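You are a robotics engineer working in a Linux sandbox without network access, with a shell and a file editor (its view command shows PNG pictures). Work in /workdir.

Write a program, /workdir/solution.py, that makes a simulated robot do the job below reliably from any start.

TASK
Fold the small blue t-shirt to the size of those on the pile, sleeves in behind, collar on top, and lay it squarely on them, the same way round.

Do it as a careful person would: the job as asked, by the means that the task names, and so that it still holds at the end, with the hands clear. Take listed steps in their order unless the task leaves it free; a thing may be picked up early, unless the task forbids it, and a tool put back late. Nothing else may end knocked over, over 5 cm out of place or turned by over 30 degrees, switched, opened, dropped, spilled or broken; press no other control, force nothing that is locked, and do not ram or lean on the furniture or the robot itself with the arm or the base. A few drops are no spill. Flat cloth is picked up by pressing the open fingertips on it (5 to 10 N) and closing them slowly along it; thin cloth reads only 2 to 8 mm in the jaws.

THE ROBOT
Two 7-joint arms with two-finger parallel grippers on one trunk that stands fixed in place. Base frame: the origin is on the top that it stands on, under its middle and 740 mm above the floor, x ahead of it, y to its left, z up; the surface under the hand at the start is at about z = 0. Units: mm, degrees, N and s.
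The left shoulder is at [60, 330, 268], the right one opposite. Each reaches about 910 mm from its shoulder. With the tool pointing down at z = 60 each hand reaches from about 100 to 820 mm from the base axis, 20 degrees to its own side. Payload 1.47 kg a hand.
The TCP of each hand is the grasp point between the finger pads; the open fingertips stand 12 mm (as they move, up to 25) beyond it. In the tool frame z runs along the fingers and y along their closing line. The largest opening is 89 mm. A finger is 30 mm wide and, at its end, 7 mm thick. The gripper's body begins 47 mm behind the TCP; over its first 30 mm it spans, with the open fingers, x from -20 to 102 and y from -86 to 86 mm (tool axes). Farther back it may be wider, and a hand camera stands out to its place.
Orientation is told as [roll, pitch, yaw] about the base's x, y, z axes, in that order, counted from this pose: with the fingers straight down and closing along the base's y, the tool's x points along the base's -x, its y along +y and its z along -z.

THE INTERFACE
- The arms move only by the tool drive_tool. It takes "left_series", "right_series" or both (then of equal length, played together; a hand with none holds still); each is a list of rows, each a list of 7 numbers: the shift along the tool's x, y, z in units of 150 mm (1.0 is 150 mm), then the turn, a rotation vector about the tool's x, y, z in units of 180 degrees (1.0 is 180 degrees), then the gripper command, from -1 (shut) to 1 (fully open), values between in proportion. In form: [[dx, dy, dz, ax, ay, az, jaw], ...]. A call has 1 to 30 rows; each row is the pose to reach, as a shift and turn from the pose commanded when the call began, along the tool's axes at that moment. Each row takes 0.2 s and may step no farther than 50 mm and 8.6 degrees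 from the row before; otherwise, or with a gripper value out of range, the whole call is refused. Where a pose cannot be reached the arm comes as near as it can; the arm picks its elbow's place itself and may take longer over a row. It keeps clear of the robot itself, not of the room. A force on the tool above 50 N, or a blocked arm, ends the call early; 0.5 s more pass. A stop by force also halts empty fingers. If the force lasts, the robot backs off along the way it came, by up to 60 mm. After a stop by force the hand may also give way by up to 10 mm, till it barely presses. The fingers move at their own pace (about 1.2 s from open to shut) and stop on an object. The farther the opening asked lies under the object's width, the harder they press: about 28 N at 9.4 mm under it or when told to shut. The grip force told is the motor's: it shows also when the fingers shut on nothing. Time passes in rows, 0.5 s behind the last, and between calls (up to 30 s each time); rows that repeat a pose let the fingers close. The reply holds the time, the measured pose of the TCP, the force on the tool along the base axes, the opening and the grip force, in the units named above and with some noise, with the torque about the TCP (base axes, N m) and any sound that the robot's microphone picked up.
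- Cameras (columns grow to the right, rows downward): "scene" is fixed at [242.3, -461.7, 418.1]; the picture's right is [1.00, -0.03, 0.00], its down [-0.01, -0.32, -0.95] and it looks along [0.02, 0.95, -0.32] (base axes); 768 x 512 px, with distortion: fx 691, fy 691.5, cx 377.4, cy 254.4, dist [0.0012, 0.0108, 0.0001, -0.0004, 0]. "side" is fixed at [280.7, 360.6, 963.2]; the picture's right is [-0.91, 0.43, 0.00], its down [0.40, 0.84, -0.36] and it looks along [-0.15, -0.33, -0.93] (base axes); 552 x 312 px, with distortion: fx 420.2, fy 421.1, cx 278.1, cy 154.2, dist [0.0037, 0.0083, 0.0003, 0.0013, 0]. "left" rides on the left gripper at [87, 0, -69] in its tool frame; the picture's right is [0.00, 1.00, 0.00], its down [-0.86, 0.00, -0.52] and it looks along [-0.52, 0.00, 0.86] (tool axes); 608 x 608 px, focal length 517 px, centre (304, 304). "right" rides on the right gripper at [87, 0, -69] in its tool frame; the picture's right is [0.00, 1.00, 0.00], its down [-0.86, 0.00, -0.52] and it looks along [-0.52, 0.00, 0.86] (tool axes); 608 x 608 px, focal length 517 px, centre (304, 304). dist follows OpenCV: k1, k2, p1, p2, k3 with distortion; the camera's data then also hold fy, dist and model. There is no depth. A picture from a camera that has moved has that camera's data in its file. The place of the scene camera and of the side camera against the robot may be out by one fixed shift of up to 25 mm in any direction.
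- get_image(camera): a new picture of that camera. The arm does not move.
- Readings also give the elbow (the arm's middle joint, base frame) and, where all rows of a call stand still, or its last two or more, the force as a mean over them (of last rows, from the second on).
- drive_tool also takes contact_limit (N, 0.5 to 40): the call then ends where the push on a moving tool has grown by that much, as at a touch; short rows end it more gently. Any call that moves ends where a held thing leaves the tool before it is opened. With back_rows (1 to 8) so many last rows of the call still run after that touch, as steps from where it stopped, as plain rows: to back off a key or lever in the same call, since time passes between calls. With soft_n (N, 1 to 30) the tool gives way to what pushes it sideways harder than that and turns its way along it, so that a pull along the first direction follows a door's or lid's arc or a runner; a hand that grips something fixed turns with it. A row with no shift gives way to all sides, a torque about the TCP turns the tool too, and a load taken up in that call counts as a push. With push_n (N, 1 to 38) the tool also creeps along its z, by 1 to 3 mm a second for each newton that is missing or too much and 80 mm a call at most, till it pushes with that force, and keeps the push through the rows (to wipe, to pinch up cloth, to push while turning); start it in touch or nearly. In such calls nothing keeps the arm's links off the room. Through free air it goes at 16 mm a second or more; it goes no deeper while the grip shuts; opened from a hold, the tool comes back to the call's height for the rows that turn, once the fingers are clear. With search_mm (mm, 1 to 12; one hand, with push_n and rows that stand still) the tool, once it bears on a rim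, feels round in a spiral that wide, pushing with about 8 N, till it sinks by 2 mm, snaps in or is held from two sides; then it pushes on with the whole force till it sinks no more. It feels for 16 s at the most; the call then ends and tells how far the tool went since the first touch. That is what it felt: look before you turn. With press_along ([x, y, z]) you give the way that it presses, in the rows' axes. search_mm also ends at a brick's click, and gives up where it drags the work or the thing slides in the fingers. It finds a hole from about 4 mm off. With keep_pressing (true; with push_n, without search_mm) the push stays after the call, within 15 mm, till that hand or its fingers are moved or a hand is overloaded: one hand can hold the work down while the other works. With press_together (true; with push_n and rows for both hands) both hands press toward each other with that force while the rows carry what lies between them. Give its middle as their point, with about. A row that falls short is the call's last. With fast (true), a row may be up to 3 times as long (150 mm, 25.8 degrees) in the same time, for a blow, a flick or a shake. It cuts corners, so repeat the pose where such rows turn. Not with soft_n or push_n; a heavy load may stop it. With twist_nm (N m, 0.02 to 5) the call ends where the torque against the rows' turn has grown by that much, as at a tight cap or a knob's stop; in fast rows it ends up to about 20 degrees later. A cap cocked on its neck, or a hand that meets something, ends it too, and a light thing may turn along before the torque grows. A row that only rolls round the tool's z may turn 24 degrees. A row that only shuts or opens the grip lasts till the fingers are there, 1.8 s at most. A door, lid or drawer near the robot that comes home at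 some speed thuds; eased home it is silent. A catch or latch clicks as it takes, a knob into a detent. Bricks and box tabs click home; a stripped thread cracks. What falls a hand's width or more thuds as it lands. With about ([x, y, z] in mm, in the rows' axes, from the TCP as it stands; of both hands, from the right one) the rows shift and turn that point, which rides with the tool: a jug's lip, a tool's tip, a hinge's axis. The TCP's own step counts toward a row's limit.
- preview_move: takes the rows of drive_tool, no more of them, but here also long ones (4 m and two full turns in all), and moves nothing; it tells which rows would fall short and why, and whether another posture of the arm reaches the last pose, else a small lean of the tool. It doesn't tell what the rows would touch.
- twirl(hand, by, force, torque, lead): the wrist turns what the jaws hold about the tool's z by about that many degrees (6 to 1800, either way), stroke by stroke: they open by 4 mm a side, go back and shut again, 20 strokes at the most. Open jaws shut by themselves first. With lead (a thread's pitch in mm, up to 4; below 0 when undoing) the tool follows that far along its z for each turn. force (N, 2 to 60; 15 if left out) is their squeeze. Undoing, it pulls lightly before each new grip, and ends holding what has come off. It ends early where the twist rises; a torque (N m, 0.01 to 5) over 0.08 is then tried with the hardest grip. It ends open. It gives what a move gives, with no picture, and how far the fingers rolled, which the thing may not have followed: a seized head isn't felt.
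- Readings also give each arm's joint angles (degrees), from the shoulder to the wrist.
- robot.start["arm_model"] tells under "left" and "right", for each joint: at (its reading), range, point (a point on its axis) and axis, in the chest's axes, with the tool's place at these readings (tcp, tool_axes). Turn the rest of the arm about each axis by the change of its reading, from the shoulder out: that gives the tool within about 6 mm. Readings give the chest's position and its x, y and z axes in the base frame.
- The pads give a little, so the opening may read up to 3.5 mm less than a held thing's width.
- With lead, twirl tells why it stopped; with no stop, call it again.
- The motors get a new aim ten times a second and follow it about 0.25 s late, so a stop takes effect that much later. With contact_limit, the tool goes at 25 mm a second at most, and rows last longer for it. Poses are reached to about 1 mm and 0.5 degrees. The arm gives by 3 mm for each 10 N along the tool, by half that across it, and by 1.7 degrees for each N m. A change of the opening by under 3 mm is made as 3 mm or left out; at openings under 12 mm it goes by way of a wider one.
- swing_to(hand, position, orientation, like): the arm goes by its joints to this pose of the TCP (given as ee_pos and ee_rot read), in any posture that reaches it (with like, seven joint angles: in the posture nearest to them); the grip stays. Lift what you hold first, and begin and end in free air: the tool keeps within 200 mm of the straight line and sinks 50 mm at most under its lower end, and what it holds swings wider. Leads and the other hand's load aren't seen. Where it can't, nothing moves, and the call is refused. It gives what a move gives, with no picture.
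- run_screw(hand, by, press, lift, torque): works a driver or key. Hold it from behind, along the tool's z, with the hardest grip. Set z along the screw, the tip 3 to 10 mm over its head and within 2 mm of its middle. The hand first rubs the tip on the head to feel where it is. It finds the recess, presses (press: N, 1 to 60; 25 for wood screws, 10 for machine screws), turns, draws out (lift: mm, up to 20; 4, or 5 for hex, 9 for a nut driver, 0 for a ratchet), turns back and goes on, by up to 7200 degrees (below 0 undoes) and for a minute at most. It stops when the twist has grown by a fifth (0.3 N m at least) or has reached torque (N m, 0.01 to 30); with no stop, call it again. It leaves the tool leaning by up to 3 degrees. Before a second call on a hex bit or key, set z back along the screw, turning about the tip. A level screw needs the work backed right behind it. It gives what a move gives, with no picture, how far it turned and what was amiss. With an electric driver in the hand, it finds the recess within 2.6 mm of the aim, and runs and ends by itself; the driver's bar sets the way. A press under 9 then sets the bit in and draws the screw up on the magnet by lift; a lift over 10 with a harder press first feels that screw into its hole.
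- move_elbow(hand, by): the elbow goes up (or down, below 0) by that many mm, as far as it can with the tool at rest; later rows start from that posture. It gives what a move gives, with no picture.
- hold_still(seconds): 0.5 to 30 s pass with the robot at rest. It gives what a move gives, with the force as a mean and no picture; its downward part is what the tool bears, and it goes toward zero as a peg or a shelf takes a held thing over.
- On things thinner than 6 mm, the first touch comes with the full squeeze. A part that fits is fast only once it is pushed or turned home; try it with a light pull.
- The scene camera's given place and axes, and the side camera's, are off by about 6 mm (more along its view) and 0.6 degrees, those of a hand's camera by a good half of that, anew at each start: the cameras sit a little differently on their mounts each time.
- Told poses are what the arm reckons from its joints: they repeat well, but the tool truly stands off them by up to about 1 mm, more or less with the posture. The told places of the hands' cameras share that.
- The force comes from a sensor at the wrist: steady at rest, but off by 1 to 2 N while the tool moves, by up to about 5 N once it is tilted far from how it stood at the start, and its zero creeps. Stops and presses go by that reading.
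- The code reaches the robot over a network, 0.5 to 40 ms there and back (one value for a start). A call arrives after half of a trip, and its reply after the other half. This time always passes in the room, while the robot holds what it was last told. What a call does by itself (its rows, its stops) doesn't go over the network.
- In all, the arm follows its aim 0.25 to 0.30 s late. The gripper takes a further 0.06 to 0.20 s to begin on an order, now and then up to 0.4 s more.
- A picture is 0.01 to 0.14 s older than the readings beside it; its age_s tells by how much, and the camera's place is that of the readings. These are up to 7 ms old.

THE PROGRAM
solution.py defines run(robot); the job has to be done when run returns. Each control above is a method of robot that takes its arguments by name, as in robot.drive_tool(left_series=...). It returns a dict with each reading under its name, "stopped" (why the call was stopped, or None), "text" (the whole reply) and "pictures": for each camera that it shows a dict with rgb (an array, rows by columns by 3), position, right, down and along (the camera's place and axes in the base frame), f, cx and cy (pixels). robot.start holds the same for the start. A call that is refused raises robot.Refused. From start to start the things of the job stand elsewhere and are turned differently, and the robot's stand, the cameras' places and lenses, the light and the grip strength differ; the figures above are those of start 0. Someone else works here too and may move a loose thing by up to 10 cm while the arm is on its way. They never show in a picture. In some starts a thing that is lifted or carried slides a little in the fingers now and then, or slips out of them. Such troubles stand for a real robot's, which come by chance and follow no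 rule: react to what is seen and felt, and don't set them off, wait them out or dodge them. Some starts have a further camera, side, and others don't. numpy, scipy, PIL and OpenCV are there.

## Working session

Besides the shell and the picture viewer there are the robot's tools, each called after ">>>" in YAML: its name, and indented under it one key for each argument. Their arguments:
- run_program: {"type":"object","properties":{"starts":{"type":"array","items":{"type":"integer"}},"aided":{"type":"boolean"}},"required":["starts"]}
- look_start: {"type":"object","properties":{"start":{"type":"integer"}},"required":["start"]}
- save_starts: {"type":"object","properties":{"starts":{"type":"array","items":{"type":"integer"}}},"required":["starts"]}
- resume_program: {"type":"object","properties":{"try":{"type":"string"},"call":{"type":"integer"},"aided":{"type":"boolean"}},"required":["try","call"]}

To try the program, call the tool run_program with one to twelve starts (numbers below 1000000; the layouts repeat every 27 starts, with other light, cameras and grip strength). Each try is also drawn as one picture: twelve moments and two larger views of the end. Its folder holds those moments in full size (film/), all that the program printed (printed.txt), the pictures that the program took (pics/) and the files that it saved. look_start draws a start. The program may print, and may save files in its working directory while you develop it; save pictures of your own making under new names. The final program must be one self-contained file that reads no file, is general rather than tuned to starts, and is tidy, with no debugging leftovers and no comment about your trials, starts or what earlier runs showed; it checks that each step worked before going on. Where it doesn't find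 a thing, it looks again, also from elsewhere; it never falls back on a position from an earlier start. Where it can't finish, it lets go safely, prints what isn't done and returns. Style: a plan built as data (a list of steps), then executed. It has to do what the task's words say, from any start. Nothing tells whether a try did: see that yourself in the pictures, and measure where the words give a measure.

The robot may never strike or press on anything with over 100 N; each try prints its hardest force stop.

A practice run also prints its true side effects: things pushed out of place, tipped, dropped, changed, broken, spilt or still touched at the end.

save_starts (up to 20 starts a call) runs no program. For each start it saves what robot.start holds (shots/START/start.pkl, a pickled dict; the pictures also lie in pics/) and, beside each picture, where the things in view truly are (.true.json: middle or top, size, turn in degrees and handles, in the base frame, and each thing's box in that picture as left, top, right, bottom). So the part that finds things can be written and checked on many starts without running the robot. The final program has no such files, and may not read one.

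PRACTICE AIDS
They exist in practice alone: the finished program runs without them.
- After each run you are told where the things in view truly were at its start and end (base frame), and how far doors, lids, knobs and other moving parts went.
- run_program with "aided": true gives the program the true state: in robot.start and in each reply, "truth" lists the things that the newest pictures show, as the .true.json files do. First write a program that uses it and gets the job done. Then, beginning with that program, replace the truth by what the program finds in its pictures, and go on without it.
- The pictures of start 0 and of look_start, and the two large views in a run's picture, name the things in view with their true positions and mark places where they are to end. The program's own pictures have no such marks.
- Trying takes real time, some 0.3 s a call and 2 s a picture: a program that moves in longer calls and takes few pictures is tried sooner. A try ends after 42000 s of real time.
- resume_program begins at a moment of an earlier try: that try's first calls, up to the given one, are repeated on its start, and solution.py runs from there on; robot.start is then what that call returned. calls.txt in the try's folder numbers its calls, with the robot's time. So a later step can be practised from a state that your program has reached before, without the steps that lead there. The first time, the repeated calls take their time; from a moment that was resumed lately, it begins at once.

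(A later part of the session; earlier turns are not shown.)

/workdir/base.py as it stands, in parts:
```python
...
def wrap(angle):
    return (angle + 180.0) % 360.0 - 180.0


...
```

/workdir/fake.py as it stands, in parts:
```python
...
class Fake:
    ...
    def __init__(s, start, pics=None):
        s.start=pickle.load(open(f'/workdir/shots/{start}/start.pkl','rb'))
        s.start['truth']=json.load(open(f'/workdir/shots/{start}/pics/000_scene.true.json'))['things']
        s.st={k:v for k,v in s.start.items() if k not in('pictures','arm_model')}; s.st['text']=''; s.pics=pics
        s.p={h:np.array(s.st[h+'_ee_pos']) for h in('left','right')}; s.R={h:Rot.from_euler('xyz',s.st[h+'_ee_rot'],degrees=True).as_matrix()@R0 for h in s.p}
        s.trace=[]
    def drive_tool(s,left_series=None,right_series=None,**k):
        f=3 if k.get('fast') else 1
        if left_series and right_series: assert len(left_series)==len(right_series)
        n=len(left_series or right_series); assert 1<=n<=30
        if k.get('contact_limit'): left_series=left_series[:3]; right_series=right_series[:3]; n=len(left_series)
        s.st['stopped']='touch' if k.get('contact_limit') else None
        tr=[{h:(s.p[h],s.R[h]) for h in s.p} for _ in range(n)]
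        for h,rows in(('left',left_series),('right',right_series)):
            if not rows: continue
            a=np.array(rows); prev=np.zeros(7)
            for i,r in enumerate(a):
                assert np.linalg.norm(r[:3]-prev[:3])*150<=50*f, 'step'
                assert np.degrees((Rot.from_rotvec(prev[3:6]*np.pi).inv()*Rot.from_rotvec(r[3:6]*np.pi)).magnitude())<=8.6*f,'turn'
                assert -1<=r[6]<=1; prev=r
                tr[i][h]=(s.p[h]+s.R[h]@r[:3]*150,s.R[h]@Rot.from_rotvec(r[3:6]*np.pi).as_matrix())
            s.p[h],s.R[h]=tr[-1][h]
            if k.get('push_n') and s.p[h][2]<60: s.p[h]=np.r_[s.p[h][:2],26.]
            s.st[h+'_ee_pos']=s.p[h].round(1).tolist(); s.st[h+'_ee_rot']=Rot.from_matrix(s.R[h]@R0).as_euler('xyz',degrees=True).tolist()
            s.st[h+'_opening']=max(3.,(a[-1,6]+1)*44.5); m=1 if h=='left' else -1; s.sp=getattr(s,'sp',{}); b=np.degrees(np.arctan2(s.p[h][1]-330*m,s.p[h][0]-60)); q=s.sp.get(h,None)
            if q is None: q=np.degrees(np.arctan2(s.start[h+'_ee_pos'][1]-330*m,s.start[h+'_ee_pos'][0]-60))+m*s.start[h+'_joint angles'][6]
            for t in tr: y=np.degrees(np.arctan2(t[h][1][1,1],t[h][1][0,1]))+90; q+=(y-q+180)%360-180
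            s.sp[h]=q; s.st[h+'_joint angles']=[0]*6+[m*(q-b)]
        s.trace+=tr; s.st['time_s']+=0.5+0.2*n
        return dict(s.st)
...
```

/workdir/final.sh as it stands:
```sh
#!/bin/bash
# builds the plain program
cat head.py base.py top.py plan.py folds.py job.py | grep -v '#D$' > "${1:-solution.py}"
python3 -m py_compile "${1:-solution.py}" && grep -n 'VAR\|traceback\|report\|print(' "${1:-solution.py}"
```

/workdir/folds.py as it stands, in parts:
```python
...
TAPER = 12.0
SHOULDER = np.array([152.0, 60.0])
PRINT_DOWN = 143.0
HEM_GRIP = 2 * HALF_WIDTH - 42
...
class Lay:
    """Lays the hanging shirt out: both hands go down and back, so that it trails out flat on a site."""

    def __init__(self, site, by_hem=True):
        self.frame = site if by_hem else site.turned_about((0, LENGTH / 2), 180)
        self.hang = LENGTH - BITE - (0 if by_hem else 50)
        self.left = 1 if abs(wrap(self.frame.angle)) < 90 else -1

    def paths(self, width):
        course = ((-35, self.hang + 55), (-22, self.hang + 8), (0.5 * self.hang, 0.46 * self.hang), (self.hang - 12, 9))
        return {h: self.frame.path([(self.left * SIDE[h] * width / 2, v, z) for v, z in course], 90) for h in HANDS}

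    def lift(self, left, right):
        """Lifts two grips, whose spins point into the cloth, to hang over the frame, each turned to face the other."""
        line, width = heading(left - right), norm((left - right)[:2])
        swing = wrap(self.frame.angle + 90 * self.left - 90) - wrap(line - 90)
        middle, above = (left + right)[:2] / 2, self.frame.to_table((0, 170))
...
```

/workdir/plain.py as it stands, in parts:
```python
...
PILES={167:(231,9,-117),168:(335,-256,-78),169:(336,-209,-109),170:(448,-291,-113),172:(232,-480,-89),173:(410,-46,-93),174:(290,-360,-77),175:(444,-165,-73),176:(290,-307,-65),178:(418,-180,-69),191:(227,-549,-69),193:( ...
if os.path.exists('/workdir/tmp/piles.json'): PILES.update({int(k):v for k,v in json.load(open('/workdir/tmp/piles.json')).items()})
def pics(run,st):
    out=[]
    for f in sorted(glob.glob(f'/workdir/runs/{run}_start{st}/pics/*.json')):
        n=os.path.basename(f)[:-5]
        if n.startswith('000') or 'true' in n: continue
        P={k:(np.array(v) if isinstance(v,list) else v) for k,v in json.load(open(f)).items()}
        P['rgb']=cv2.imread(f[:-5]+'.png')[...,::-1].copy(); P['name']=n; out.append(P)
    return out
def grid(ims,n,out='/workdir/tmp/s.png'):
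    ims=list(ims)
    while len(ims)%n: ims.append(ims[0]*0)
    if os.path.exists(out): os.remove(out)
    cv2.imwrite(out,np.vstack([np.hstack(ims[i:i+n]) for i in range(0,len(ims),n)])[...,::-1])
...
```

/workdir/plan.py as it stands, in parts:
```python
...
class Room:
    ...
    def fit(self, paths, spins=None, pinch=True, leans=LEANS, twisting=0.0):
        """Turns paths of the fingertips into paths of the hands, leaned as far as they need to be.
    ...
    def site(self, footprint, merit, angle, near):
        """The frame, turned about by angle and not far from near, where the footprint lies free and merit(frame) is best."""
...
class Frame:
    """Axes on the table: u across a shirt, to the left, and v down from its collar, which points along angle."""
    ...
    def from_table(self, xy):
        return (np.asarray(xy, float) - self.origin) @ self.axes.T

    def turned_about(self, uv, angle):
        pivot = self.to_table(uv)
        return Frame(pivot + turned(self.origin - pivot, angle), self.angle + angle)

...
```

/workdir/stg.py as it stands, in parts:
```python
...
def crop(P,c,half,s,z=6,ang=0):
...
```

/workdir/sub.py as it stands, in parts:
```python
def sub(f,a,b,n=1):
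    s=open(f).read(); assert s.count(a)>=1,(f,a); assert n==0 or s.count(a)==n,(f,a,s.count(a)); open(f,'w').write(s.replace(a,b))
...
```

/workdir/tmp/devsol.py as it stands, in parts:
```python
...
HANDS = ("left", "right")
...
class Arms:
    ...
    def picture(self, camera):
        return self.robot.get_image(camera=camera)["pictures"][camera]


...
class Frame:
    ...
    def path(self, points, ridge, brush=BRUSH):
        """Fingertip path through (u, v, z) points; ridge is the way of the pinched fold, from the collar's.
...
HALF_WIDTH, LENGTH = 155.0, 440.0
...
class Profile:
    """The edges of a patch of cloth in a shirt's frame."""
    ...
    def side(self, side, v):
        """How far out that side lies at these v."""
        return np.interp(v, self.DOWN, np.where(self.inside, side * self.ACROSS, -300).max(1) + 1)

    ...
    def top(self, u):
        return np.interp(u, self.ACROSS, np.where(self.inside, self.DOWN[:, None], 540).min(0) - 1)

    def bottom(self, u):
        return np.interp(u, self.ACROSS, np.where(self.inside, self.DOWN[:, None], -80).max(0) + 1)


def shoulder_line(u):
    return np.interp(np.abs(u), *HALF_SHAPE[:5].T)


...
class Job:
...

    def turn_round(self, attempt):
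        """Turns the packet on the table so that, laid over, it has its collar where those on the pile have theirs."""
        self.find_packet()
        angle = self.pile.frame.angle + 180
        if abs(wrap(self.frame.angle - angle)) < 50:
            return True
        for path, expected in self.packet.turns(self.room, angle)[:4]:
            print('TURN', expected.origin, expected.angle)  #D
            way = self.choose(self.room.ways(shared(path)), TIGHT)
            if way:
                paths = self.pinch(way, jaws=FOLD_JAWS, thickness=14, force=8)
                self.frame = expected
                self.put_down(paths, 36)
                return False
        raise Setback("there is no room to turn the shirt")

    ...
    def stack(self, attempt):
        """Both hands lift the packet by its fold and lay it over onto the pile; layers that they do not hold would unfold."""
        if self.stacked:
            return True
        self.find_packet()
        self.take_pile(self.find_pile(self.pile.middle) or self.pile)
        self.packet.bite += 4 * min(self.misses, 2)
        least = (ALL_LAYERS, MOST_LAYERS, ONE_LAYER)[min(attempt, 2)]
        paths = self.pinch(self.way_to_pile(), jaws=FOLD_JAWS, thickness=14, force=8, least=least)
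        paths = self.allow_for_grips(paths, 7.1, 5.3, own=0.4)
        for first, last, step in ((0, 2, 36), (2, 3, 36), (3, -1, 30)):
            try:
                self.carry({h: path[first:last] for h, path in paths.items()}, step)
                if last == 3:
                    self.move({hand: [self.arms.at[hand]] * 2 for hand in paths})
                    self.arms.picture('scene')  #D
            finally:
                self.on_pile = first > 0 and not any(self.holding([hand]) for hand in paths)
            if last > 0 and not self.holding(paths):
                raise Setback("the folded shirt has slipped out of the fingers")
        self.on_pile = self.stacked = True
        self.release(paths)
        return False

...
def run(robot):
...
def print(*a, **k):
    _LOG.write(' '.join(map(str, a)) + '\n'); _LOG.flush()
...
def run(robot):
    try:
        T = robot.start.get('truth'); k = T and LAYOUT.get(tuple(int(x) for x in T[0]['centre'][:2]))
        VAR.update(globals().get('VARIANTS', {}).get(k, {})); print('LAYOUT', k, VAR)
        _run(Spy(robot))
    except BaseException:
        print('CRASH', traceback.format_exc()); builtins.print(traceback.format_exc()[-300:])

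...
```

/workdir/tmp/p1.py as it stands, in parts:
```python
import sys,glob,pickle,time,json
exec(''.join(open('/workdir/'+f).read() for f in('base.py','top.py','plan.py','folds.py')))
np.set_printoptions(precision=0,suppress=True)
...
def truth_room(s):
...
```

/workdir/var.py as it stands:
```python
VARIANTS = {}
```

```bash
cd /workdir && cat > tmp/rp2.py <<'EOF'
"""rp2.py RUN start npics: replay with the sources' dev prints"""
import sys,os,traceback; sys.path.insert(0,'/workdir'); sys.path.insert(0,'/workdir/tmp')
import plain
from fake import Fake
run_,st,N=sys.argv[1],int(sys.argv[2]),int(sys.argv[3])
src=os.environ.get('SRC','/workdir')
exec(''.join(open(f'{src}/{n}.py').read() for n in('base','top','plan','folds','job')).replace("self.arms.picture('scene')  #D","pass"))
np.set_printoptions(precision=1,suppress=True,linewidth=200)
def _report(self):
    p = Profile(self.patch, self.frame); v = np.array([50, 100, 150, 200, 260, 320, 380, 420]); u = np.arange(-80, 81, 20)
    print('FRAME', self.frame.origin, round(self.frame.angle, 1), 'L', p.side(1, v), 'R', p.side(-1, v), 'top', p.top(u), 'bottom', p.bottom(u))
Job.report=_report
_lo=lying_open
def lying_open(patch,frame):
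    f,m=_lo(patch,frame); p=Profile(patch,f); u, v = np.linspace(-80, 80, 21), np.linspace(240, 390, 16)
    s=np.array([p.side(k,v)-HALF_WIDTH for k in(1,-1)]); c=np.abs(p.top(u)-shoulder_line(u)); h=p.bottom(1.4*u)-LENGTH
    print('   parts sides mean',s.mean(1),'max',round(np.abs(s).max()),'collar',round(c.mean(),1),'hem',round(h.min()),round(h.max())); return f,m
PS=plain.pics(run_,st)
class Done(BaseException): pass
class F(Fake):
    n=0
    def get_image(s,camera):
        if s.n>=min(N,len(PS)): raise Done()
        P=PS[s.n]; s.n+=1; print('PIC',s.n,P['name'],camera); return dict(s.st,pictures={camera:P})
    def drive_tool(s,left_series=None,right_series=None,**k):
        if k.get('contact_limit',0)>=4: k={}
        r=Fake.drive_tool(s,left_series,right_series,**k)
        if any(f in ('stack','turn_round') for f in [x.function for x in __import__('inspect').stack()]):
            for h in HANDS: r[h+'_opening']=max(r[h+'_opening'],7.)
        return r
try: run(F(st%27))
except Done: pass
EOF
ls runs/028_start177/pics | head -12; timeout 550 python3 tmp/rp2.py 028 177 36 2>&1 | cut -c1-230 | grep -v "^ELBOW\|^GENTLY"
```

```text
000_left.json
000_left.png
000_right.json
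000_right.png
000_scene.json
000_scene.png
000_side.json
000_side.png
002_left.json
002_left.png
003_right.json
003_right.png
STEP find the shirt and the pile
PIC 1 002_left left
PIC 2 003_right right
PIC 3 005_left left
PIC 4 009_right right
PIC 5 012_right right
PILE [ 278.7 -224.2] -9.180497421792769 180.5494486317728 216.10656813091632 53.37196575368057 0.9256259279405809 wall 586.0
STEP keep the pile clear
STEP spread the shirt out face down
PIC 6 015_left left
   parts sides mean [-415.8 -404.5] max 454 collar 40.4 hem -519 -183
STATE 34204 0.29 up False [174.2 224.6] 83 misfit 45.57 sleeves -56.0
SITE [498.  146.5] 16 [ 1.5 -9.  13.9  2.2]
TIPS [143.1 213.6] [234.1 -35.3]
FIT -6 0.0 {'left': [[150, 186, 28, -75, -5, 19, 42], [50, 147, 41, -74, -19, 19, 30]], 'right': [[225, -15, 25, -65, 2, -5, 42], [112, -99, 38, -74, 9, -9, 30]]}
LAY 0 275 -9.601855009903943
PIC 7 038_left left
   parts sides mean [-155.8 -213.9] max 454 collar 8.4 hem -301 -97
STATE 71228 0.34 up False [23.7 99.6] -176 misfit 20.53 sleeves -22.0
HEM 0 False [367.7  -4.1] [319.9 192. ]
FIT -6 0.0 {'left': [[333, 173, 24, -76, 0, 0, 42], [50, 147, 41, -74, -19, 19, 30]], 'right': [[366, 14, 26, -76, -2, 7, 42], [112, -99, 38, -74, 9, -9, 30]]}
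LAY 0 211 9.35118295182431
PIC 8 059_left left
   parts sides mean [-24.  -69.2] max 72 collar 7.3 hem -293 -27
STATE 90744 0.43 down False [471.6 105.7] 15 misfit 11.72 sleeves -2.0
SHOULDERS 0 False [469.9  40.8] [293.1 236.6]
FIT 24 0.0 {'left': [[306, 218, 25, -48, -2, 2, 42], [409, 260, 33, -74, 0, 0, 30]], 'right': [[468, 67, 24, -48, 0, 0, 42], [483, 3, 33, -74, 0, 0, 30]]}
LAY 0 270 25.0
PIC 9 079_left left
   parts sides mean [-35.8 -27. ] max 454 collar 13.6 hem -67 -55
STATE 124600 0.65 down False [463. 113.] 3 misfit 18.16 sleeves 68.0
HEM 0 False [ 80.7 241.9] [ 88.6 -55.6]
NOWAY -25 inf
HEM 0 False [ 88.3 246.6] [ 88.  -52.7]
NOWAY -26 inf
SHOULDERS 0 False [470.2 -50.7] [397.7 239. ]
FIT 25 0.0 {'left': [[397, 217, 24, -76, 0, 0, 42], [409, 260, 33, -74, 0, 0, 30]], 'right': [[472, -29, 24, -76, 0, 0, 42], [483, 3, 33, -74, 0, 0, 30]]}
LAY 0 305 24.08443453607588
PIC 10 099_left left
   parts sides mean [-36.4 -34.5] max 454 collar 10.7 hem -57 -51
STATE 120876 0.56 down False [467.5 128.9] 1 misfit 18.16 sleeves 66.0
HEM 0 False [ 82.5 255.2] [ 85.8 -24.5]
NOWAY -33 inf
HEM 0 False [ 87.3 257.9] [ 85.8 -24.5]
NOWAY -34 inf
SHOULDERS 0 False [464.2 -22.6] [405.5 261.6]
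FIT 25 0.0 {'left': [[406, 240, 24, -78, 0, 0, 42], [409, 260, 33, -74, 0, 0, 30]], 'right': [[466, -1, 24, -78, 0, 0, 42], [483, 3, 33, -74, 0, 0, 30]]}
LAY 0 293 25.0
PIC 11 119_left left
   parts sides mean [-41.2 -33.1] max 454 collar 8.4 hem -61 -57
STATE 117532 0.53 down False [466.1 140.2] 3 misfit 18.16 sleeves 26.0
TIPS [ 95.2 -24.4] [413.9 -88. ]
FIT -6 0.0 {'left': [[115, -4, 28, 46, -14, -14, 42], [50, 147, 41, -74, -19, 19, 30]], 'right': [[409, -65, 26, -77, 2, -7, 42], [112, -99, 38, -74, 9, -9, 30]]}
LAY 0 274 -9.13364741398766
PIC 12 138_left left
   parts sides mean [-41.4 -32.6] max 454 collar 8.4 hem -61 -57
STATE 116192 0.49 up False [466.  140.2] 3 misfit 18.16 sleeves 26.0
SITE [ 78.4 142.6] 161 [ 23.  -12.7  -2.5  17.5]
SHOULDERS 180 False [468.   -1.9] [408.5 273.9]
FIT -14 0.0 {'left': [[408, 252, 24, -78, 0, 0, 42], [188, 253, 44, -109, -42, 0, 30]], 'right': [[466, 19, 24, 102, 0, 0, 42], [103, -2, 44, 71, -42, 0, 30]]}
LAY 0 268 -14.367933455841012
PIC 13 158_left left
   parts sides mean [-63.4 -61.4] max 454 collar 6.2 hem -69 -63
STATE 117628 0.56 down False [464.9 138.6] 5 misfit 18.16 sleeves 40.0
SHOULDERS 0 False [479.1 -14.7] [409.3 270.2]
FIT 25 0.0 {'left': [[409, 249, 24, -76, 0, 0, 42], [409, 260, 33, -74, 0, 0, 30]], 'right': [[472, 5, 24, -76, 0, 0, 42], [483, 3, 33, -74, 0, 0, 30]]}
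LAY 0 303 24.312958215465564
PIC 14 180_left left
PIC 15 184_right right
   parts sides mean [ 12.9 -83.6] max 218 collar 18.3 hem -117 -25
STATE 87120 0.45 down False [285.  204.5] 80 misfit 8.72 sleeves -22.0
HEM 0 False [ 28.1 -55.1] [ 152.3 -192.8]
NOWAY -41 inf
HEM 180 False [ 28.1 -55.1] [ 152.3 -192.8]
NOWAY -44 inf
SHOULDERS 0 False [421.5 -57.6] [329.4 166.6]
FIT 25 0.0 {'left': [[340, 148, 24, -68, 0, 0, 42], [409, 260, 33, -74, 0, 0, 30]], 'right': [[420, -36, 24, -68, 0, 0, 42], [483, 3, 33, -74, 0, 0, 30]]}
LAY 0 249 25.0
PIC 16 202_left left
PIC 17 205_right right
   parts sides mean [-5.  -3.5] max 10 collar 5.6 hem -19 -9
STATE 132140 0.65 down False [459.5 111.6] 10 misfit 0.76 sleeves 22.0
MERIT -24 {1: np.float64(0.6192703333562264), -1: np.float64(-55.64287299097336)} [-24.3  10.2 -64.8]
HEM 0 False [ 15.4 172.6] [  66.9 -110. ]
FIT -8 0.0 {'left': [[26, 151, 25, -80, -1, 5, 42], [50, 147, 41, -74, -19, 19, 30]], 'right': [[70, -88, 24, -74, 0, 0, 42], [112, -99, 38, -74, 9, -9, 30]]}
LAY 0 273 -8.723238143076856
PIC 18 227_left left
PIC 19 231_right right
   parts sides mean [0.2 0.1] max 4 collar 5.5 hem -13 -9
STATE 136052 0.65 down False [484.4 117.4] 13 misfit 0.61 sleeves 36.0
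MERIT -30 {1: np.float64(8.629283564574564), -1: np.float64(-22.68080017583155)} [-29.9  16.1 -43.5]
SHOULDERS 0 False [472.  -29.5] [395.8 272.2]
FIT 25 0.0 {'left': [[404, 253, 24, -76, 0, 0, 42], [409, 260, 33, -74, 0, 0, 30]], 'right': [[472, -8, 24, -76, 0, 0, 42], [483, 3, 33, -74, 0, 0, 30]]}
LAY 0 312 23.57001959994424
PIC 20 249_left left
PIC 21 252_right right
   parts sides mean [4.1 3.5] max 6 collar 4.4 hem -14 -11
STATE 139980 0.66 down False [470.9 121.8] 13 misfit 0.57 sleeves 52.0
MERIT -24 {1: np.float64(-0.06389587960525489), -1: np.float64(-39.00556182861328)} [-24.   13.4 -39. ]
HEM 0 False [ 18.7 167.8] [  87.9 -129.2]
FIT -6 0.0 {'left': [[31, 146, 26, -77, -2, 7, 42], [50, 147, 41, -74, -19, 19, 30]], 'right': [[92, -107, 24, -77, 0, 0, 42], [112, -99, 38, -74, 9, -9, 30]]}
LAY 0 272 -8.169947297873591
PIC 22 274_left left
PIC 23 277_left left
PIC 24 280_left left
PIC 25 283_left left
   parts sides mean [ -0.4 -11.2] max 42 collar 6.3 hem -59 21
STATE 121296 0.16 down False [423.6 102.8] -6 misfit 2.36 sleeves 2.0
HEM 180 False [420.6 135.6] [301.  341.6]
FIT 12 0.0 {'left': [[312, 319, 26, 120, -5, 9, 42], [523, 131, 42, 71, 27, 0, 30]], 'right': [[403, 150, 24, 120, 0, 0, 42], [453, -119, 38, 71, -9, -9, 30]]}
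LAY 0 241 18.25
PIC 26 303_left left
   parts sides mean [-4.9 -7.2] max 12 collar 6.7 hem -19 -15
STATE 127832 0.57 down False [460.5 -55.9] -33 misfit 0.76 sleeves 16.0
MERIT -36 {1: np.float64(21.75), -1: np.float64(-157.82892608642578)} [ -36.5    8.4 -206.3]
HEM 0 False [185.4 294.8] [21.3 50. ]
FIT -23 0.0 {'left': [[185, 284, 28, -124, -17, -25, 42], [58, 155, 44, -74, -42, 0, 30]], 'right': [[41, 67, 26, 56, -6, -8, 42], [116, -98, 37, 106, 0, -13, 30]]}
LAY 0 275 -9.459102494076774
SETBACK spread the shirt out face down it does not work out 
Could not spread the shirt out face down: it does not work out.
STEP keep the pile clear
STEP spread the shirt out face down
PIC 27 327_left left
PIC 28 330_right right
   parts sides mean [-2.6 -2.2] max 4 collar 7.1 hem -33 -23
STATE 130916 0.62 down False [451.1 123.6] 13 misfit 1.32 sleeves 40.0
SHOULDERS 0 False [448.3 -28.4] [391.5 266. ]
FIT 25 0.0 {'left': [[396, 245, 24, -79, 0, 0, 42], [409, 260, 33, -74, 0, 0, 30]], 'right': [[449, -7, 24, -79, 0, 0, 42], [483, 3, 33, -74, 0, 0, 30]]}
LAY 0 306 24.03114482506419
PIC 29 351_left left
   parts sides mean [4.1 4.6] max 6 collar 5.4 hem -11 -9
STATE 138996 0.63 down False [498.  162.7] 18 misfit 0.6 sleeves 44.0
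MERIT -10 {1: np.float64(17.136586680543033), -1: np.float64(1.7780705138874424)} [-9.6 14.1 -8.1]
STEP draw the sleeves out
   parts sides mean [4.1 4.6] max 6 collar 5.4 hem -11 -9
FRAME [498.  162.7] 18.2 L [173. 187. 195. 161. 159. 159. 157. 157.] R [163. 199. 191. 163. 161. 159. 159. 157.] top [11. -3.  9. 13. 13.  9.  1. 15. 21.] bottom [429. 429. 429. 431. 431. 431. 431. 429. 429.]
CUFFS {1: array([183.,  82.]), -1: array([199.,  98.])}
FIT 22 0.0 {'left': [[364, 306, 24, 18, 0, 0, 42], [348, 343, 37, 18, 0, 0, 30]], 'right': [[465, -50, 24, 197, 0, 0, 42], [467, -75, 37, 194, 0, 0, 30]]}
PIC 30 365_left left
   parts sides mean [3.4 4.5] max 8 collar 5.7 hem -15 -11
FRAME [500.  161.2] 17.6 L [167. 191. 203. 161. 159. 157. 157. 159.] R [161. 197. 195. 165. 161. 159. 157. 157.] top [13.  3. 11. 13. 15. 11.  1. 13. 21.] bottom [427. 427. 427. 427. 427. 427. 427. 427. 427.]
CUFFS {1: array([189.,  86.]), -1: array([197.,  98.])}
STEP fold one side and its sleeve in
FRAME [500.  161.2] 17.6 L [167. 191. 203. 161. 159. 157. 157. 159.] R [161. 197. 195. 165. 161. 159. 157. 157.] top [13.  3. 11. 13. 15. 11.  1. 13. 21.] bottom [427. 427. 427. 427. 427. 427. 427. 427. 427.]
SIDE -1 crease 84 cuff [197.  98.] corner [156. 431.]
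FIT -10 0.0 {'right': [[464, -50, 24, 18, 0, 0, 42], [376, 146, 40, 18, 0, 0, 30]], 'left': [[145, -108, 28, 18, 21, 7, 42], [103, 40, 42, 18, -13, 0, 30]]}
GRIP right 3.0 -1
GRIP left 3.0 1
PIC 31 378_left left
FRAME [499.  145.5] 17.2 L [175. 193. 207. 157. 155. 155. 153. 155.] R [75. 79. 81. 83. 79. 73. 73. 71.] top [107.   5.  13.  15.  15.   9.  -1.  11.  17.] bottom [271. 435. 435. 437. 429. 429. 429. 427. 427.]
SIDE -1 crease 84 cuff [ 81. 130.] corner [ 72. 435.]
STEP fold the other side and its sleeve in
FRAME [499.  145.5] 17.2 L [175. 193. 207. 157. 155. 155. 153. 155.] R [75. 79. 81. 83. 79. 73. 73. 71.] top [107.   5.  13.  15.  15.   9.  -1.  11.  17.] bottom [271. 435. 435. 437. 429. 429. 429. 427. 427.]
SIDE 1 crease 92 cuff [193.  88.] corner [155. 425.]
FIT 19 0.0 {'left': [[360, 297, 24, 17, 0, 0, 42], [392, 109, 40, 17, 0, 0, 30]], 'right': [[67, 167, 25, 17, 2, 1, 42], [100, 32, 42, 17, -13, 0, 30]]}
GRIP left 3.0 0
GRIP right 3.0 0
PIC 32 393_left left
FRAME [485.  163.6] 15.2 L [75. 79. 79. 79. 77. 69. 61. 53.] R [ 83.  91.  99. 103. 101. 103. 109. 111.] top [ 41.  -5.   7.   9.  11.   9.   1.  13. 113.] bottom [425. 429. 427. 429. 431. 433. 439. 389. 215.]
SIDE 1 crease 92 cuff [ 81. 130.] corner [ 57. 439.]
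STEP fold the hem up
FRAME [485.1 163.5] 15.2 L [77. 79. 79. 79. 77. 69. 61. 53.] R [ 83.  91.  99. 103. 101. 103. 109. 111.] top [ 41.  -5.   7.   9.  11.   9.   1.  13. 105.] bottom [425. 429. 427. 429. 431. 435. 439. 389. 215.]
PULL 0 {0: -3, 30: -16, 55: -21, 80: -79}
FIT -3 0.0 {'left': [[61, 85, 26, -75, 2, -8, 42], [488, 221, 54, -75, -3, -16, 30]], 'right': [[102, -30, 26, -75, -2, 9, 42], [510, 97, 57, -75, 15, 18, 30]]}
GRIP left 3.0 1
GRIP right 3.0 4
PIC 33 408_left left
FRAME [509.5 169.4] 16.0 L [79. 83. 85. 83. 81. 77. 71. 65.] R [ 79.  89.  95.  99. 101. 101.  99. 101.] top [53. -7.  3.  9. 13. 11. -3.  9. 63.] bottom [427. 425. 429. 429. 429. 429. 433. 437. 275.]
PULL 0 {0: -12, 30: -21, 55: -80, 80: -149}
FIT -12 0.0 {'left': [[87, 97, 26, -74, 3, -10, 42], [504, 235, 54, -74, 12, -25, 30]], 'right': [[127, -19, 25, -74, -1, 4, 42], [529, 111, 56, -74, 29, 8, 30]]}
GRIP left 3.0 1
GRIP right 3.0 5
PIC 34 426_left left
PIC 35 429_left left
FRAME [511.2 170.6] 16.2 L [ 77.  81.  83.  85.  81.  75. -19. -53.] R [ 81.  91.  95. 101. 107. 105. 101.  95.] top [43. -5.  7. 11. 13.  9.  1. 11. 73.] bottom [425. 423. 411. 399. 375. 369. 359. 349. 269.]
PULL 0 {0: 2, 30: -21, 55: -84, 80: -156}
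FIT 2 0.0 {'left': [[161, 111, 25, 97, 1, 1, 42], [505, 229, 54, 106, 12, -8, 30]], 'right': [[132, -23, 26, 106, -3, 9, 42], [530, 103, 59, 106, 35, 29, 30]]}
GRIP left 3.0 1
GRIP right 3.0 4
PIC 36 448_left left
```

```bash
cd /workdir && python3 - <<'EOF'
from plain import *
ps={P['name'][:3]:P for P in pics('028',177)}
ims=[]
for n in '059 079 099 158 249 351 393 408 426 562 579 597'.split():
    im=crop(ps[n],np.array([260,90.]),(330,300),0.75,5,0); cv2.putText(im,n,(4,16),0,0.6,(255,0,0),2); ims.append(im)
grid(ims,4)
EOF
```

```text
(no output)
```

View /workdir/tmp/s.png

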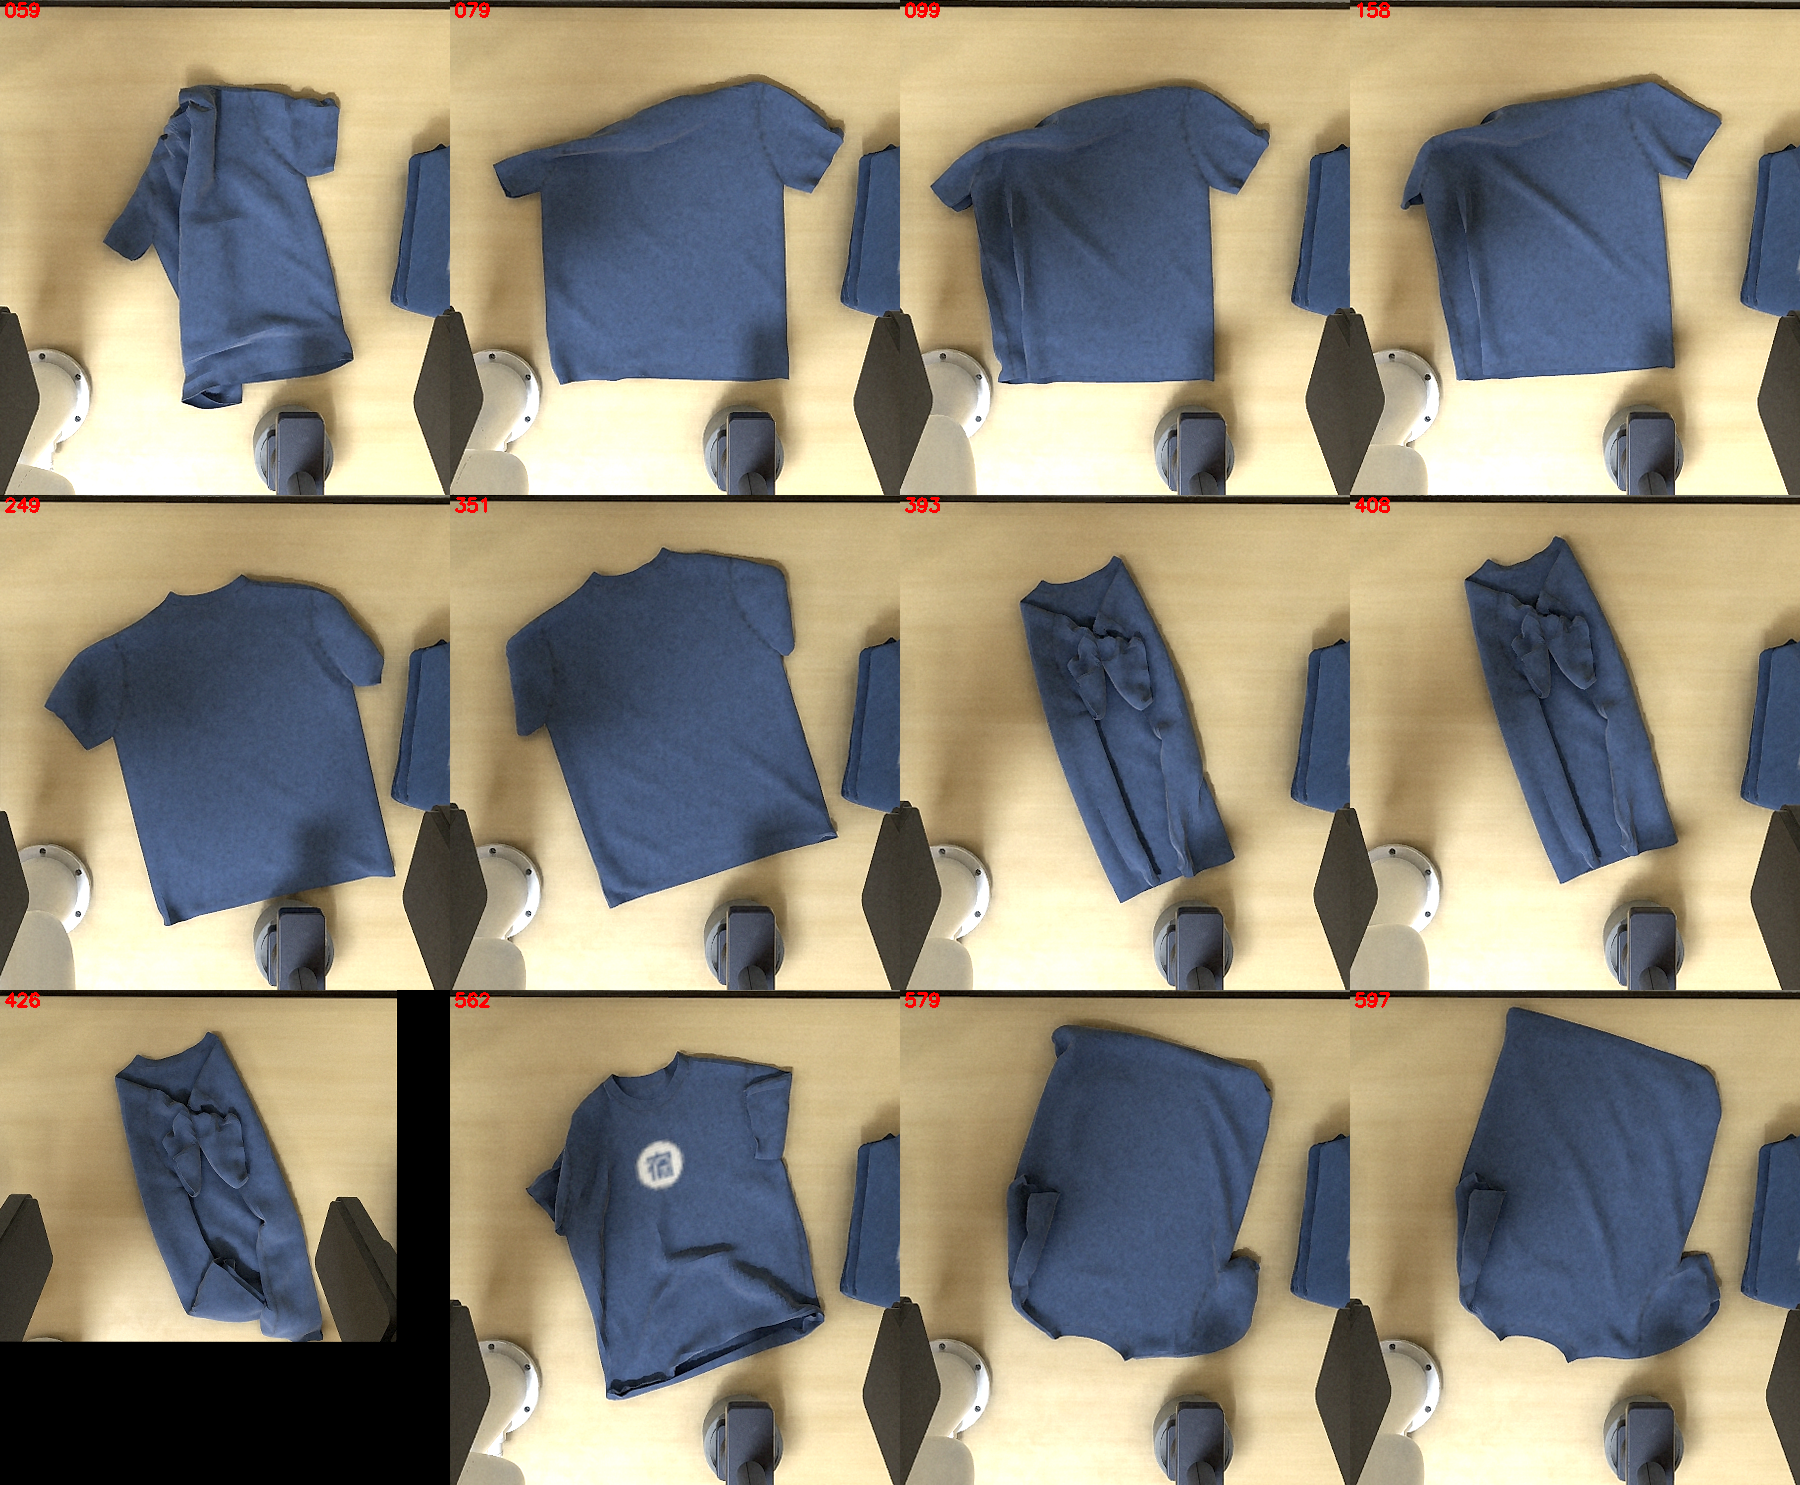

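```bash
cd /workdir && cat > tmp/bias.py <<'EOF'
import glob,re,numpy as np
num=lambda s:[float(x) for x in re.findall(r'-?\d+\.?\d*',s)]
out=[]
for f in sorted(glob.glob('runs/019*/log.txt')+glob.glob('runs/02[0-3]*/log.txt')):
    sites={}; kind=None; laid=None; last=None
    for l in open(f):
        if l.startswith('SITE'):
            v=num(l); sites[0 if abs((v[2]+180)%360-180)<90 else 180]=v[:3]
        if l.startswith(('HEM ','SHOULDERS ')): w=l.split(); kind=(w[0],int(w[1]),w[2])
        if l.startswith('TIPS'): kind=None
        if l.startswith('LAY'): laid=kind
        if l.startswith('STATE'):
            m=re.search(r'(up|down) \w+ \[(.*?)\] (\S+) misfit (\S+)',l); o=np.array(num(m[2])); a=float(m[3]); mis=float(m[4]); last=None
            if laid and laid[2]=='False' and mis<1.6 and m[1]=='down' and laid[1] in sites:
                s=sites[laid[1]]; t=np.radians(s[2]); d=o-s[:2]; da=(a-s[2]+180)%360-180
                if abs(da)<30: last=[laid[0],laid[1],d@[np.cos(t),np.sin(t)],d@[-np.sin(t),np.cos(t)],da,mis,f.split('/')[1],'']; out.append(last)
            laid=None
        if l.startswith('MERIT') and last: last[-1]='placed badly'
        if l.startswith('STEP draw the sl') and last: last[-1]='taken'
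for k in(('HEM',0),('SHOULDERS',0),('HEM',180),('SHOULDERS',180)):
    A=np.array([o[2:5] for o in out if tuple(o[:2])==k])
    if len(A): print(k,len(A),'ahead/left/turn pct 10,50,90:',np.percentile(A,[10,50,90],axis=0).T.round(0).tolist(),'placed badly',sum(o[-1]=='placed badly' for o in out if tuple(o[:2])==k))
for o in out:
    if o[-1]=='placed badly' or o[0]=='SHOULDERS': print(o[:2],np.round(o[2:6],1),o[6:])
EOF
python3 tmp/bias.py
```

```text
('HEM', 0) 75 ahead/left/turn pct 10,50,90: [[-8.0, 4.0, 19.0], [-7.0, 11.0, 27.0], [-2.0, 1.0, 4.0]] placed badly 8
('SHOULDERS', 0) 18 ahead/left/turn pct 10,50,90: [[-36.0, -29.0, -13.0], [-9.0, 3.0, 27.0], [-2.0, 1.0, 4.0]] placed badly 4
('HEM', 180) 8 ahead/left/turn pct 10,50,90: [[-28.0, -0.0, 5.0], [-13.0, 1.0, 15.0], [-1.0, 0.0, 2.0]] placed badly 0
('SHOULDERS', 180) 12 ahead/left/turn pct 10,50,90: [[-39.0, -28.0, -15.0], [-14.0, -2.0, 14.0], [-3.0, 1.0, 5.0]] placed badly 2
['SHOULDERS', 0] [-35.2  -1.9   0.    0.8] ['019_start103', '']
['HEM', 0] [ 6.3 -7.2  1.   0.7] ['019_start87', 'placed badly']
['HEM', 0] [13.5 14.2  2.   0.8] ['020_start108', 'placed badly']
['SHOULDERS', 180] [-28.1  -2.5   1.    0.5] ['020_start108', 'placed badly']
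['SHOULDERS', 0] [-32.6  22.1   5.    1. ] ['020_start112', '']
['HEM', 0] [-15.8  48.9   6.    0.4] ['020_start123', 'placed badly']
['SHOULDERS', 0] [-18.3 -39.6  -8.    1.2] ['020_start123', '']
['HEM', 0] [17.6 26.4  5.   0.5] ['020_start128', 'placed badly']
['SHOULDERS', 0] [-30.1   9.9   1.    0.7] ['020_start128', 'taken']
['SHOULDERS', 0] [-32.6  -5.9   1.    0.7] ['021_start136', 'taken']
['SHOULDERS', 0] [-31.4   0.8   2.    0.7] ['021_start144', 'taken']
['SHOULDERS', 0] [-15.6  38.2   5.    0.9] ['021_start144', 'taken']
['SHOULDERS', 180] [-56.5  -5.3   0.    0.9] ['021_start145', 'placed badly']
['SHOULDERS', 180] [-22.2 -14.4  -3.    1.1] ['021_start146', '']
['SHOULDERS', 180] [-10.2  -6.   -3.    0.8] ['022_start147', 'taken']
['SHOULDERS', 0] [-37.   16.5   3.    1.3] ['022_start148', '']
['SHOULDERS', 0] [-27.5 -11.9   0.    0.6] ['022_start149', 'taken']
['HEM', 0] [-7.6  7.3  2.   0.8] ['022_start150', 'placed badly']
['SHOULDERS', 0] [-28.2  -3.1   0.    0.9] ['022_start150', 'placed badly']
['HEM', 0] [13.9 22.5  2.   0.7] ['022_start150', 'placed badly']
['SHOULDERS', 0] [-28.   10.1   1.    0.6] ['022_start150', 'placed badly']
['HEM', 0] [ 6.3 11.9  2.   0.6] ['022_start150', 'placed badly']
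['SHOULDERS', 0] [-27.6  -6.    0.    0.7] ['022_start150', 'placed badly']
['HEM', 0] [ 7.9 16.   2.   0.7] ['022_start150', 'placed badly']
['SHOULDERS', 0] [-26.    4.2   0.    0.5] ['022_start150', 'placed badly']
['SHOULDERS', 180] [-29.  -22.9   1.    1.2] ['022_start150', '']
['SHOULDERS', 180] [-26.7  -8.5   7.    1. ] ['022_start150', '']
['SHOULDERS', 0] [-0.8 46.1 -2.   1.5] ['022_start155', '']
['SHOULDERS', 180] [-39.2   1.9   2.    0.9] ['022_start157', 'taken']
['SHOULDERS', 180] [-23.7  12.3   3.    1. ] ['022_start158', '']
['SHOULDERS', 180] [-36.4   6.6   1.    0.6] ['023_start159', 'taken']
['SHOULDERS', 0] [-41.    5.9   3.    0.8] ['023_start160', 'taken']
['SHOULDERS', 0] [-29.7  -7.5  -3.    0.7] ['023_start160', 'taken']
['SHOULDERS', 180] [-28.7  14.1   3.    1.1] ['023_start162', '']
['SHOULDERS', 180] [-28.1  14.1   5.    1.2] ['023_start162', '']
['SHOULDERS', 180] [-14.3  -2.3  -3.    0.6] ['023_start164', 'taken']
['SHOULDERS', 0] [-6.8  0.5  4.   0.7] ['023_start165', 'taken']
['SHOULDERS', 0] [-33.8  13.9   4.    1.2] ['023_start555', '']
```

```bash
cd /workdir && python3 - <<'EOF'
from sub import *
sub('folds.py','''    """Lays the hanging shirt out: both hands go down and back, so that it trails out flat on a site."""

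    def __init__(self, site, by_hem=True):
        self.frame = site if by_hem else site.turned_about((0, LENGTH / 2), 180)
''','''    """Lays the hanging shirt out: both hands go down and back, so that it trails out flat on a site.

    Held by its shoulders, it trails farther behind the hands; going away from the trunk, they have room to make up for that."""

    def __init__(self, site, by_hem=True):
        ahead = SHOULDER_LAG if abs(wrap(site.angle)) < 90 else 0
        self.frame = site if by_hem else site.turned_about((0, (LENGTH - ahead) / 2), 180)
''')
sub('folds.py','''SHOULDER = np.array([152.0, 60.0])
''','''SHOULDER, SHOULDER_LAG = np.array([152.0, 60.0]), 26.0
''')
EOF
./mk.sh base.py top.py plan.py folds.py job.py var.py; cat > tmp/lag.py <<'EOF'
import os,sys,glob,re; sys.path.insert(0,'/workdir')
exec(open('/workdir/tmp/p1.py').read().split("if __name__")[0])
exec(open('/workdir/solution.py').read().split('import pickle, time')[0])
sites={}
for f in sorted(glob.glob('/workdir/runs/019*/log.txt')+glob.glob('/workdir/runs/02[0-3]*/log.txt')):
    for l in open(f):
        if l.startswith('SITE'):
            v=[float(x) for x in re.findall(r'-?\d+\.?\d*',l)]
            if abs(wrap(v[2]))<90: sites[int(f.split('start')[1].split('/')[0])%27]=v[:3]
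for k,v in sorted(sites.items()):
    room=truth_room(k)[0]; r=[]
    for SHOULDER_LAG in(0,26):
        lay=Lay(Frame(v[:2],v[2]),False); r.append(round(room.fit(lay.paths(300),pinch=False)[0]))
    sys.stdout.write(f"{k} {v} spare before/after {r} end {Frame(v[:2],v[2]).from_table(lay.paths(300)['left'][-2][:2]).round()}\n")
EOF
timeout 200 python3 tmp/lag.py
```

```text
0 [541.2, 54.0, -51.0] spare before/after [-95, -97] end [150.  64.]
1 [638.0, 43.0, 5.0] spare before/after [25, 25] end [150.  64.]
2 [616.3, -142.0, -18.0] spare before/after [25, 25] end [150.  64.]
3 [603.1, 111.4, 16.0] spare before/after [25, 25] end [150.  64.]
4 [608.4, -114.1, -15.0] spare before/after [25, 25] end [150.  64.]
5 [659.2, 234.2, -18.0] spare before/after [22, 22] end [150.  64.]
6 [638.8, 58.2, 1.0] spare before/after [25, 25] end [150.  64.]
7 [692.9, 29.5, -15.0] spare before/after [25, 22] end [150.  64.]
8 [607.8, 127.6, 16.0] spare before/after [25, 25] end [150.  64.]
9 [652.9, 241.7, -11.0] spare before/after [22, 22] end [150.  64.]
10 [647.8, -109.4, -9.0] spare before/after [25, 25] end [150.  64.]
11 [640.4, 150.8, -49.0] spare before/after [8, 2] end [150.  64.]
12 [620.4, -31.5, -3.0] spare before/after [25, 25] end [150.  64.]
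13 [657.0, 190.9, -17.0] spare before/after [22, 22] end [150.  64.]
14 [646.4, -36.6, -6.0] spare before/after [25, 25] end [150.  64.]
15 [493.9, 155.1, 17.0] spare before/after [23, 22] end [150.  64.]
16 [596.4, 205.3, 18.0] spare before/after [25, 25] end [150.  64.]
17 [664.5, 25.9, 10.0] spare before/after [25, 25] end [150.  64.]
18 [628.4, 17.0, 4.0] spare before/after [25, 25] end [150.  64.]
19 [647.4, -13.4, -9.0] spare before/after [25, 22] end [150.  64.]
20 [673.7, -14.8, -18.0] spare before/after [25, 22] end [150.  64.]
21 [615.3, -2.5, 3.0] spare before/after [25, 25] end [150.  64.]
22 [634.0, -15.0, 0.0] spare before/after [25, 25] end [150.  64.]
23 [522.6, 255.0, 36.0] spare before/after [25, 22] end [150.  64.]
24 [645.3, 38.8, 2.0] spare before/after [25, 25] end [150.  64.]
25 [604.8, -112.5, -15.0] spare before/after [25, 25] end [150.  64.]
26 [660.4, -11.9, -11.0] spare before/after [25, 25] end [150.  64.]
```

```bash
cd /workdir && ./final.sh >/dev/null && mkdir -p old15 && cp head.py base.py top.py plan.py folds.py job.py solution.py old15/ && diff old14/solution.py solution.py; ls runs | grep -c "start\(190\|192\|194\|195\|204\)$"
```

```text
602c602
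< SHOULDER = np.array([152.0, 60.0])
---
> SHOULDER, SHOULDER_LAG = np.array([152.0, 60.0]), 26.0
612c612,614
<     """Lays the hanging shirt out: both hands go down and back, so that it trails out flat on a site."""
---
>     """Lays the hanging shirt out: both hands go down and back, so that it trails out flat on a site.
> 
>     Held by its shoulders, it trails farther behind the hands; going away from the trunk, they have room to make up for that."""
615c617,618
<         self.frame = site if by_hem else site.turned_about((0, LENGTH / 2), 180)
---
>         ahead = SHOULDER_LAG if abs(wrap(site.angle)) < 90 else 0
>         self.frame = site if by_hem else site.turned_about((0, (LENGTH - ahead) / 2), 180)
0
```

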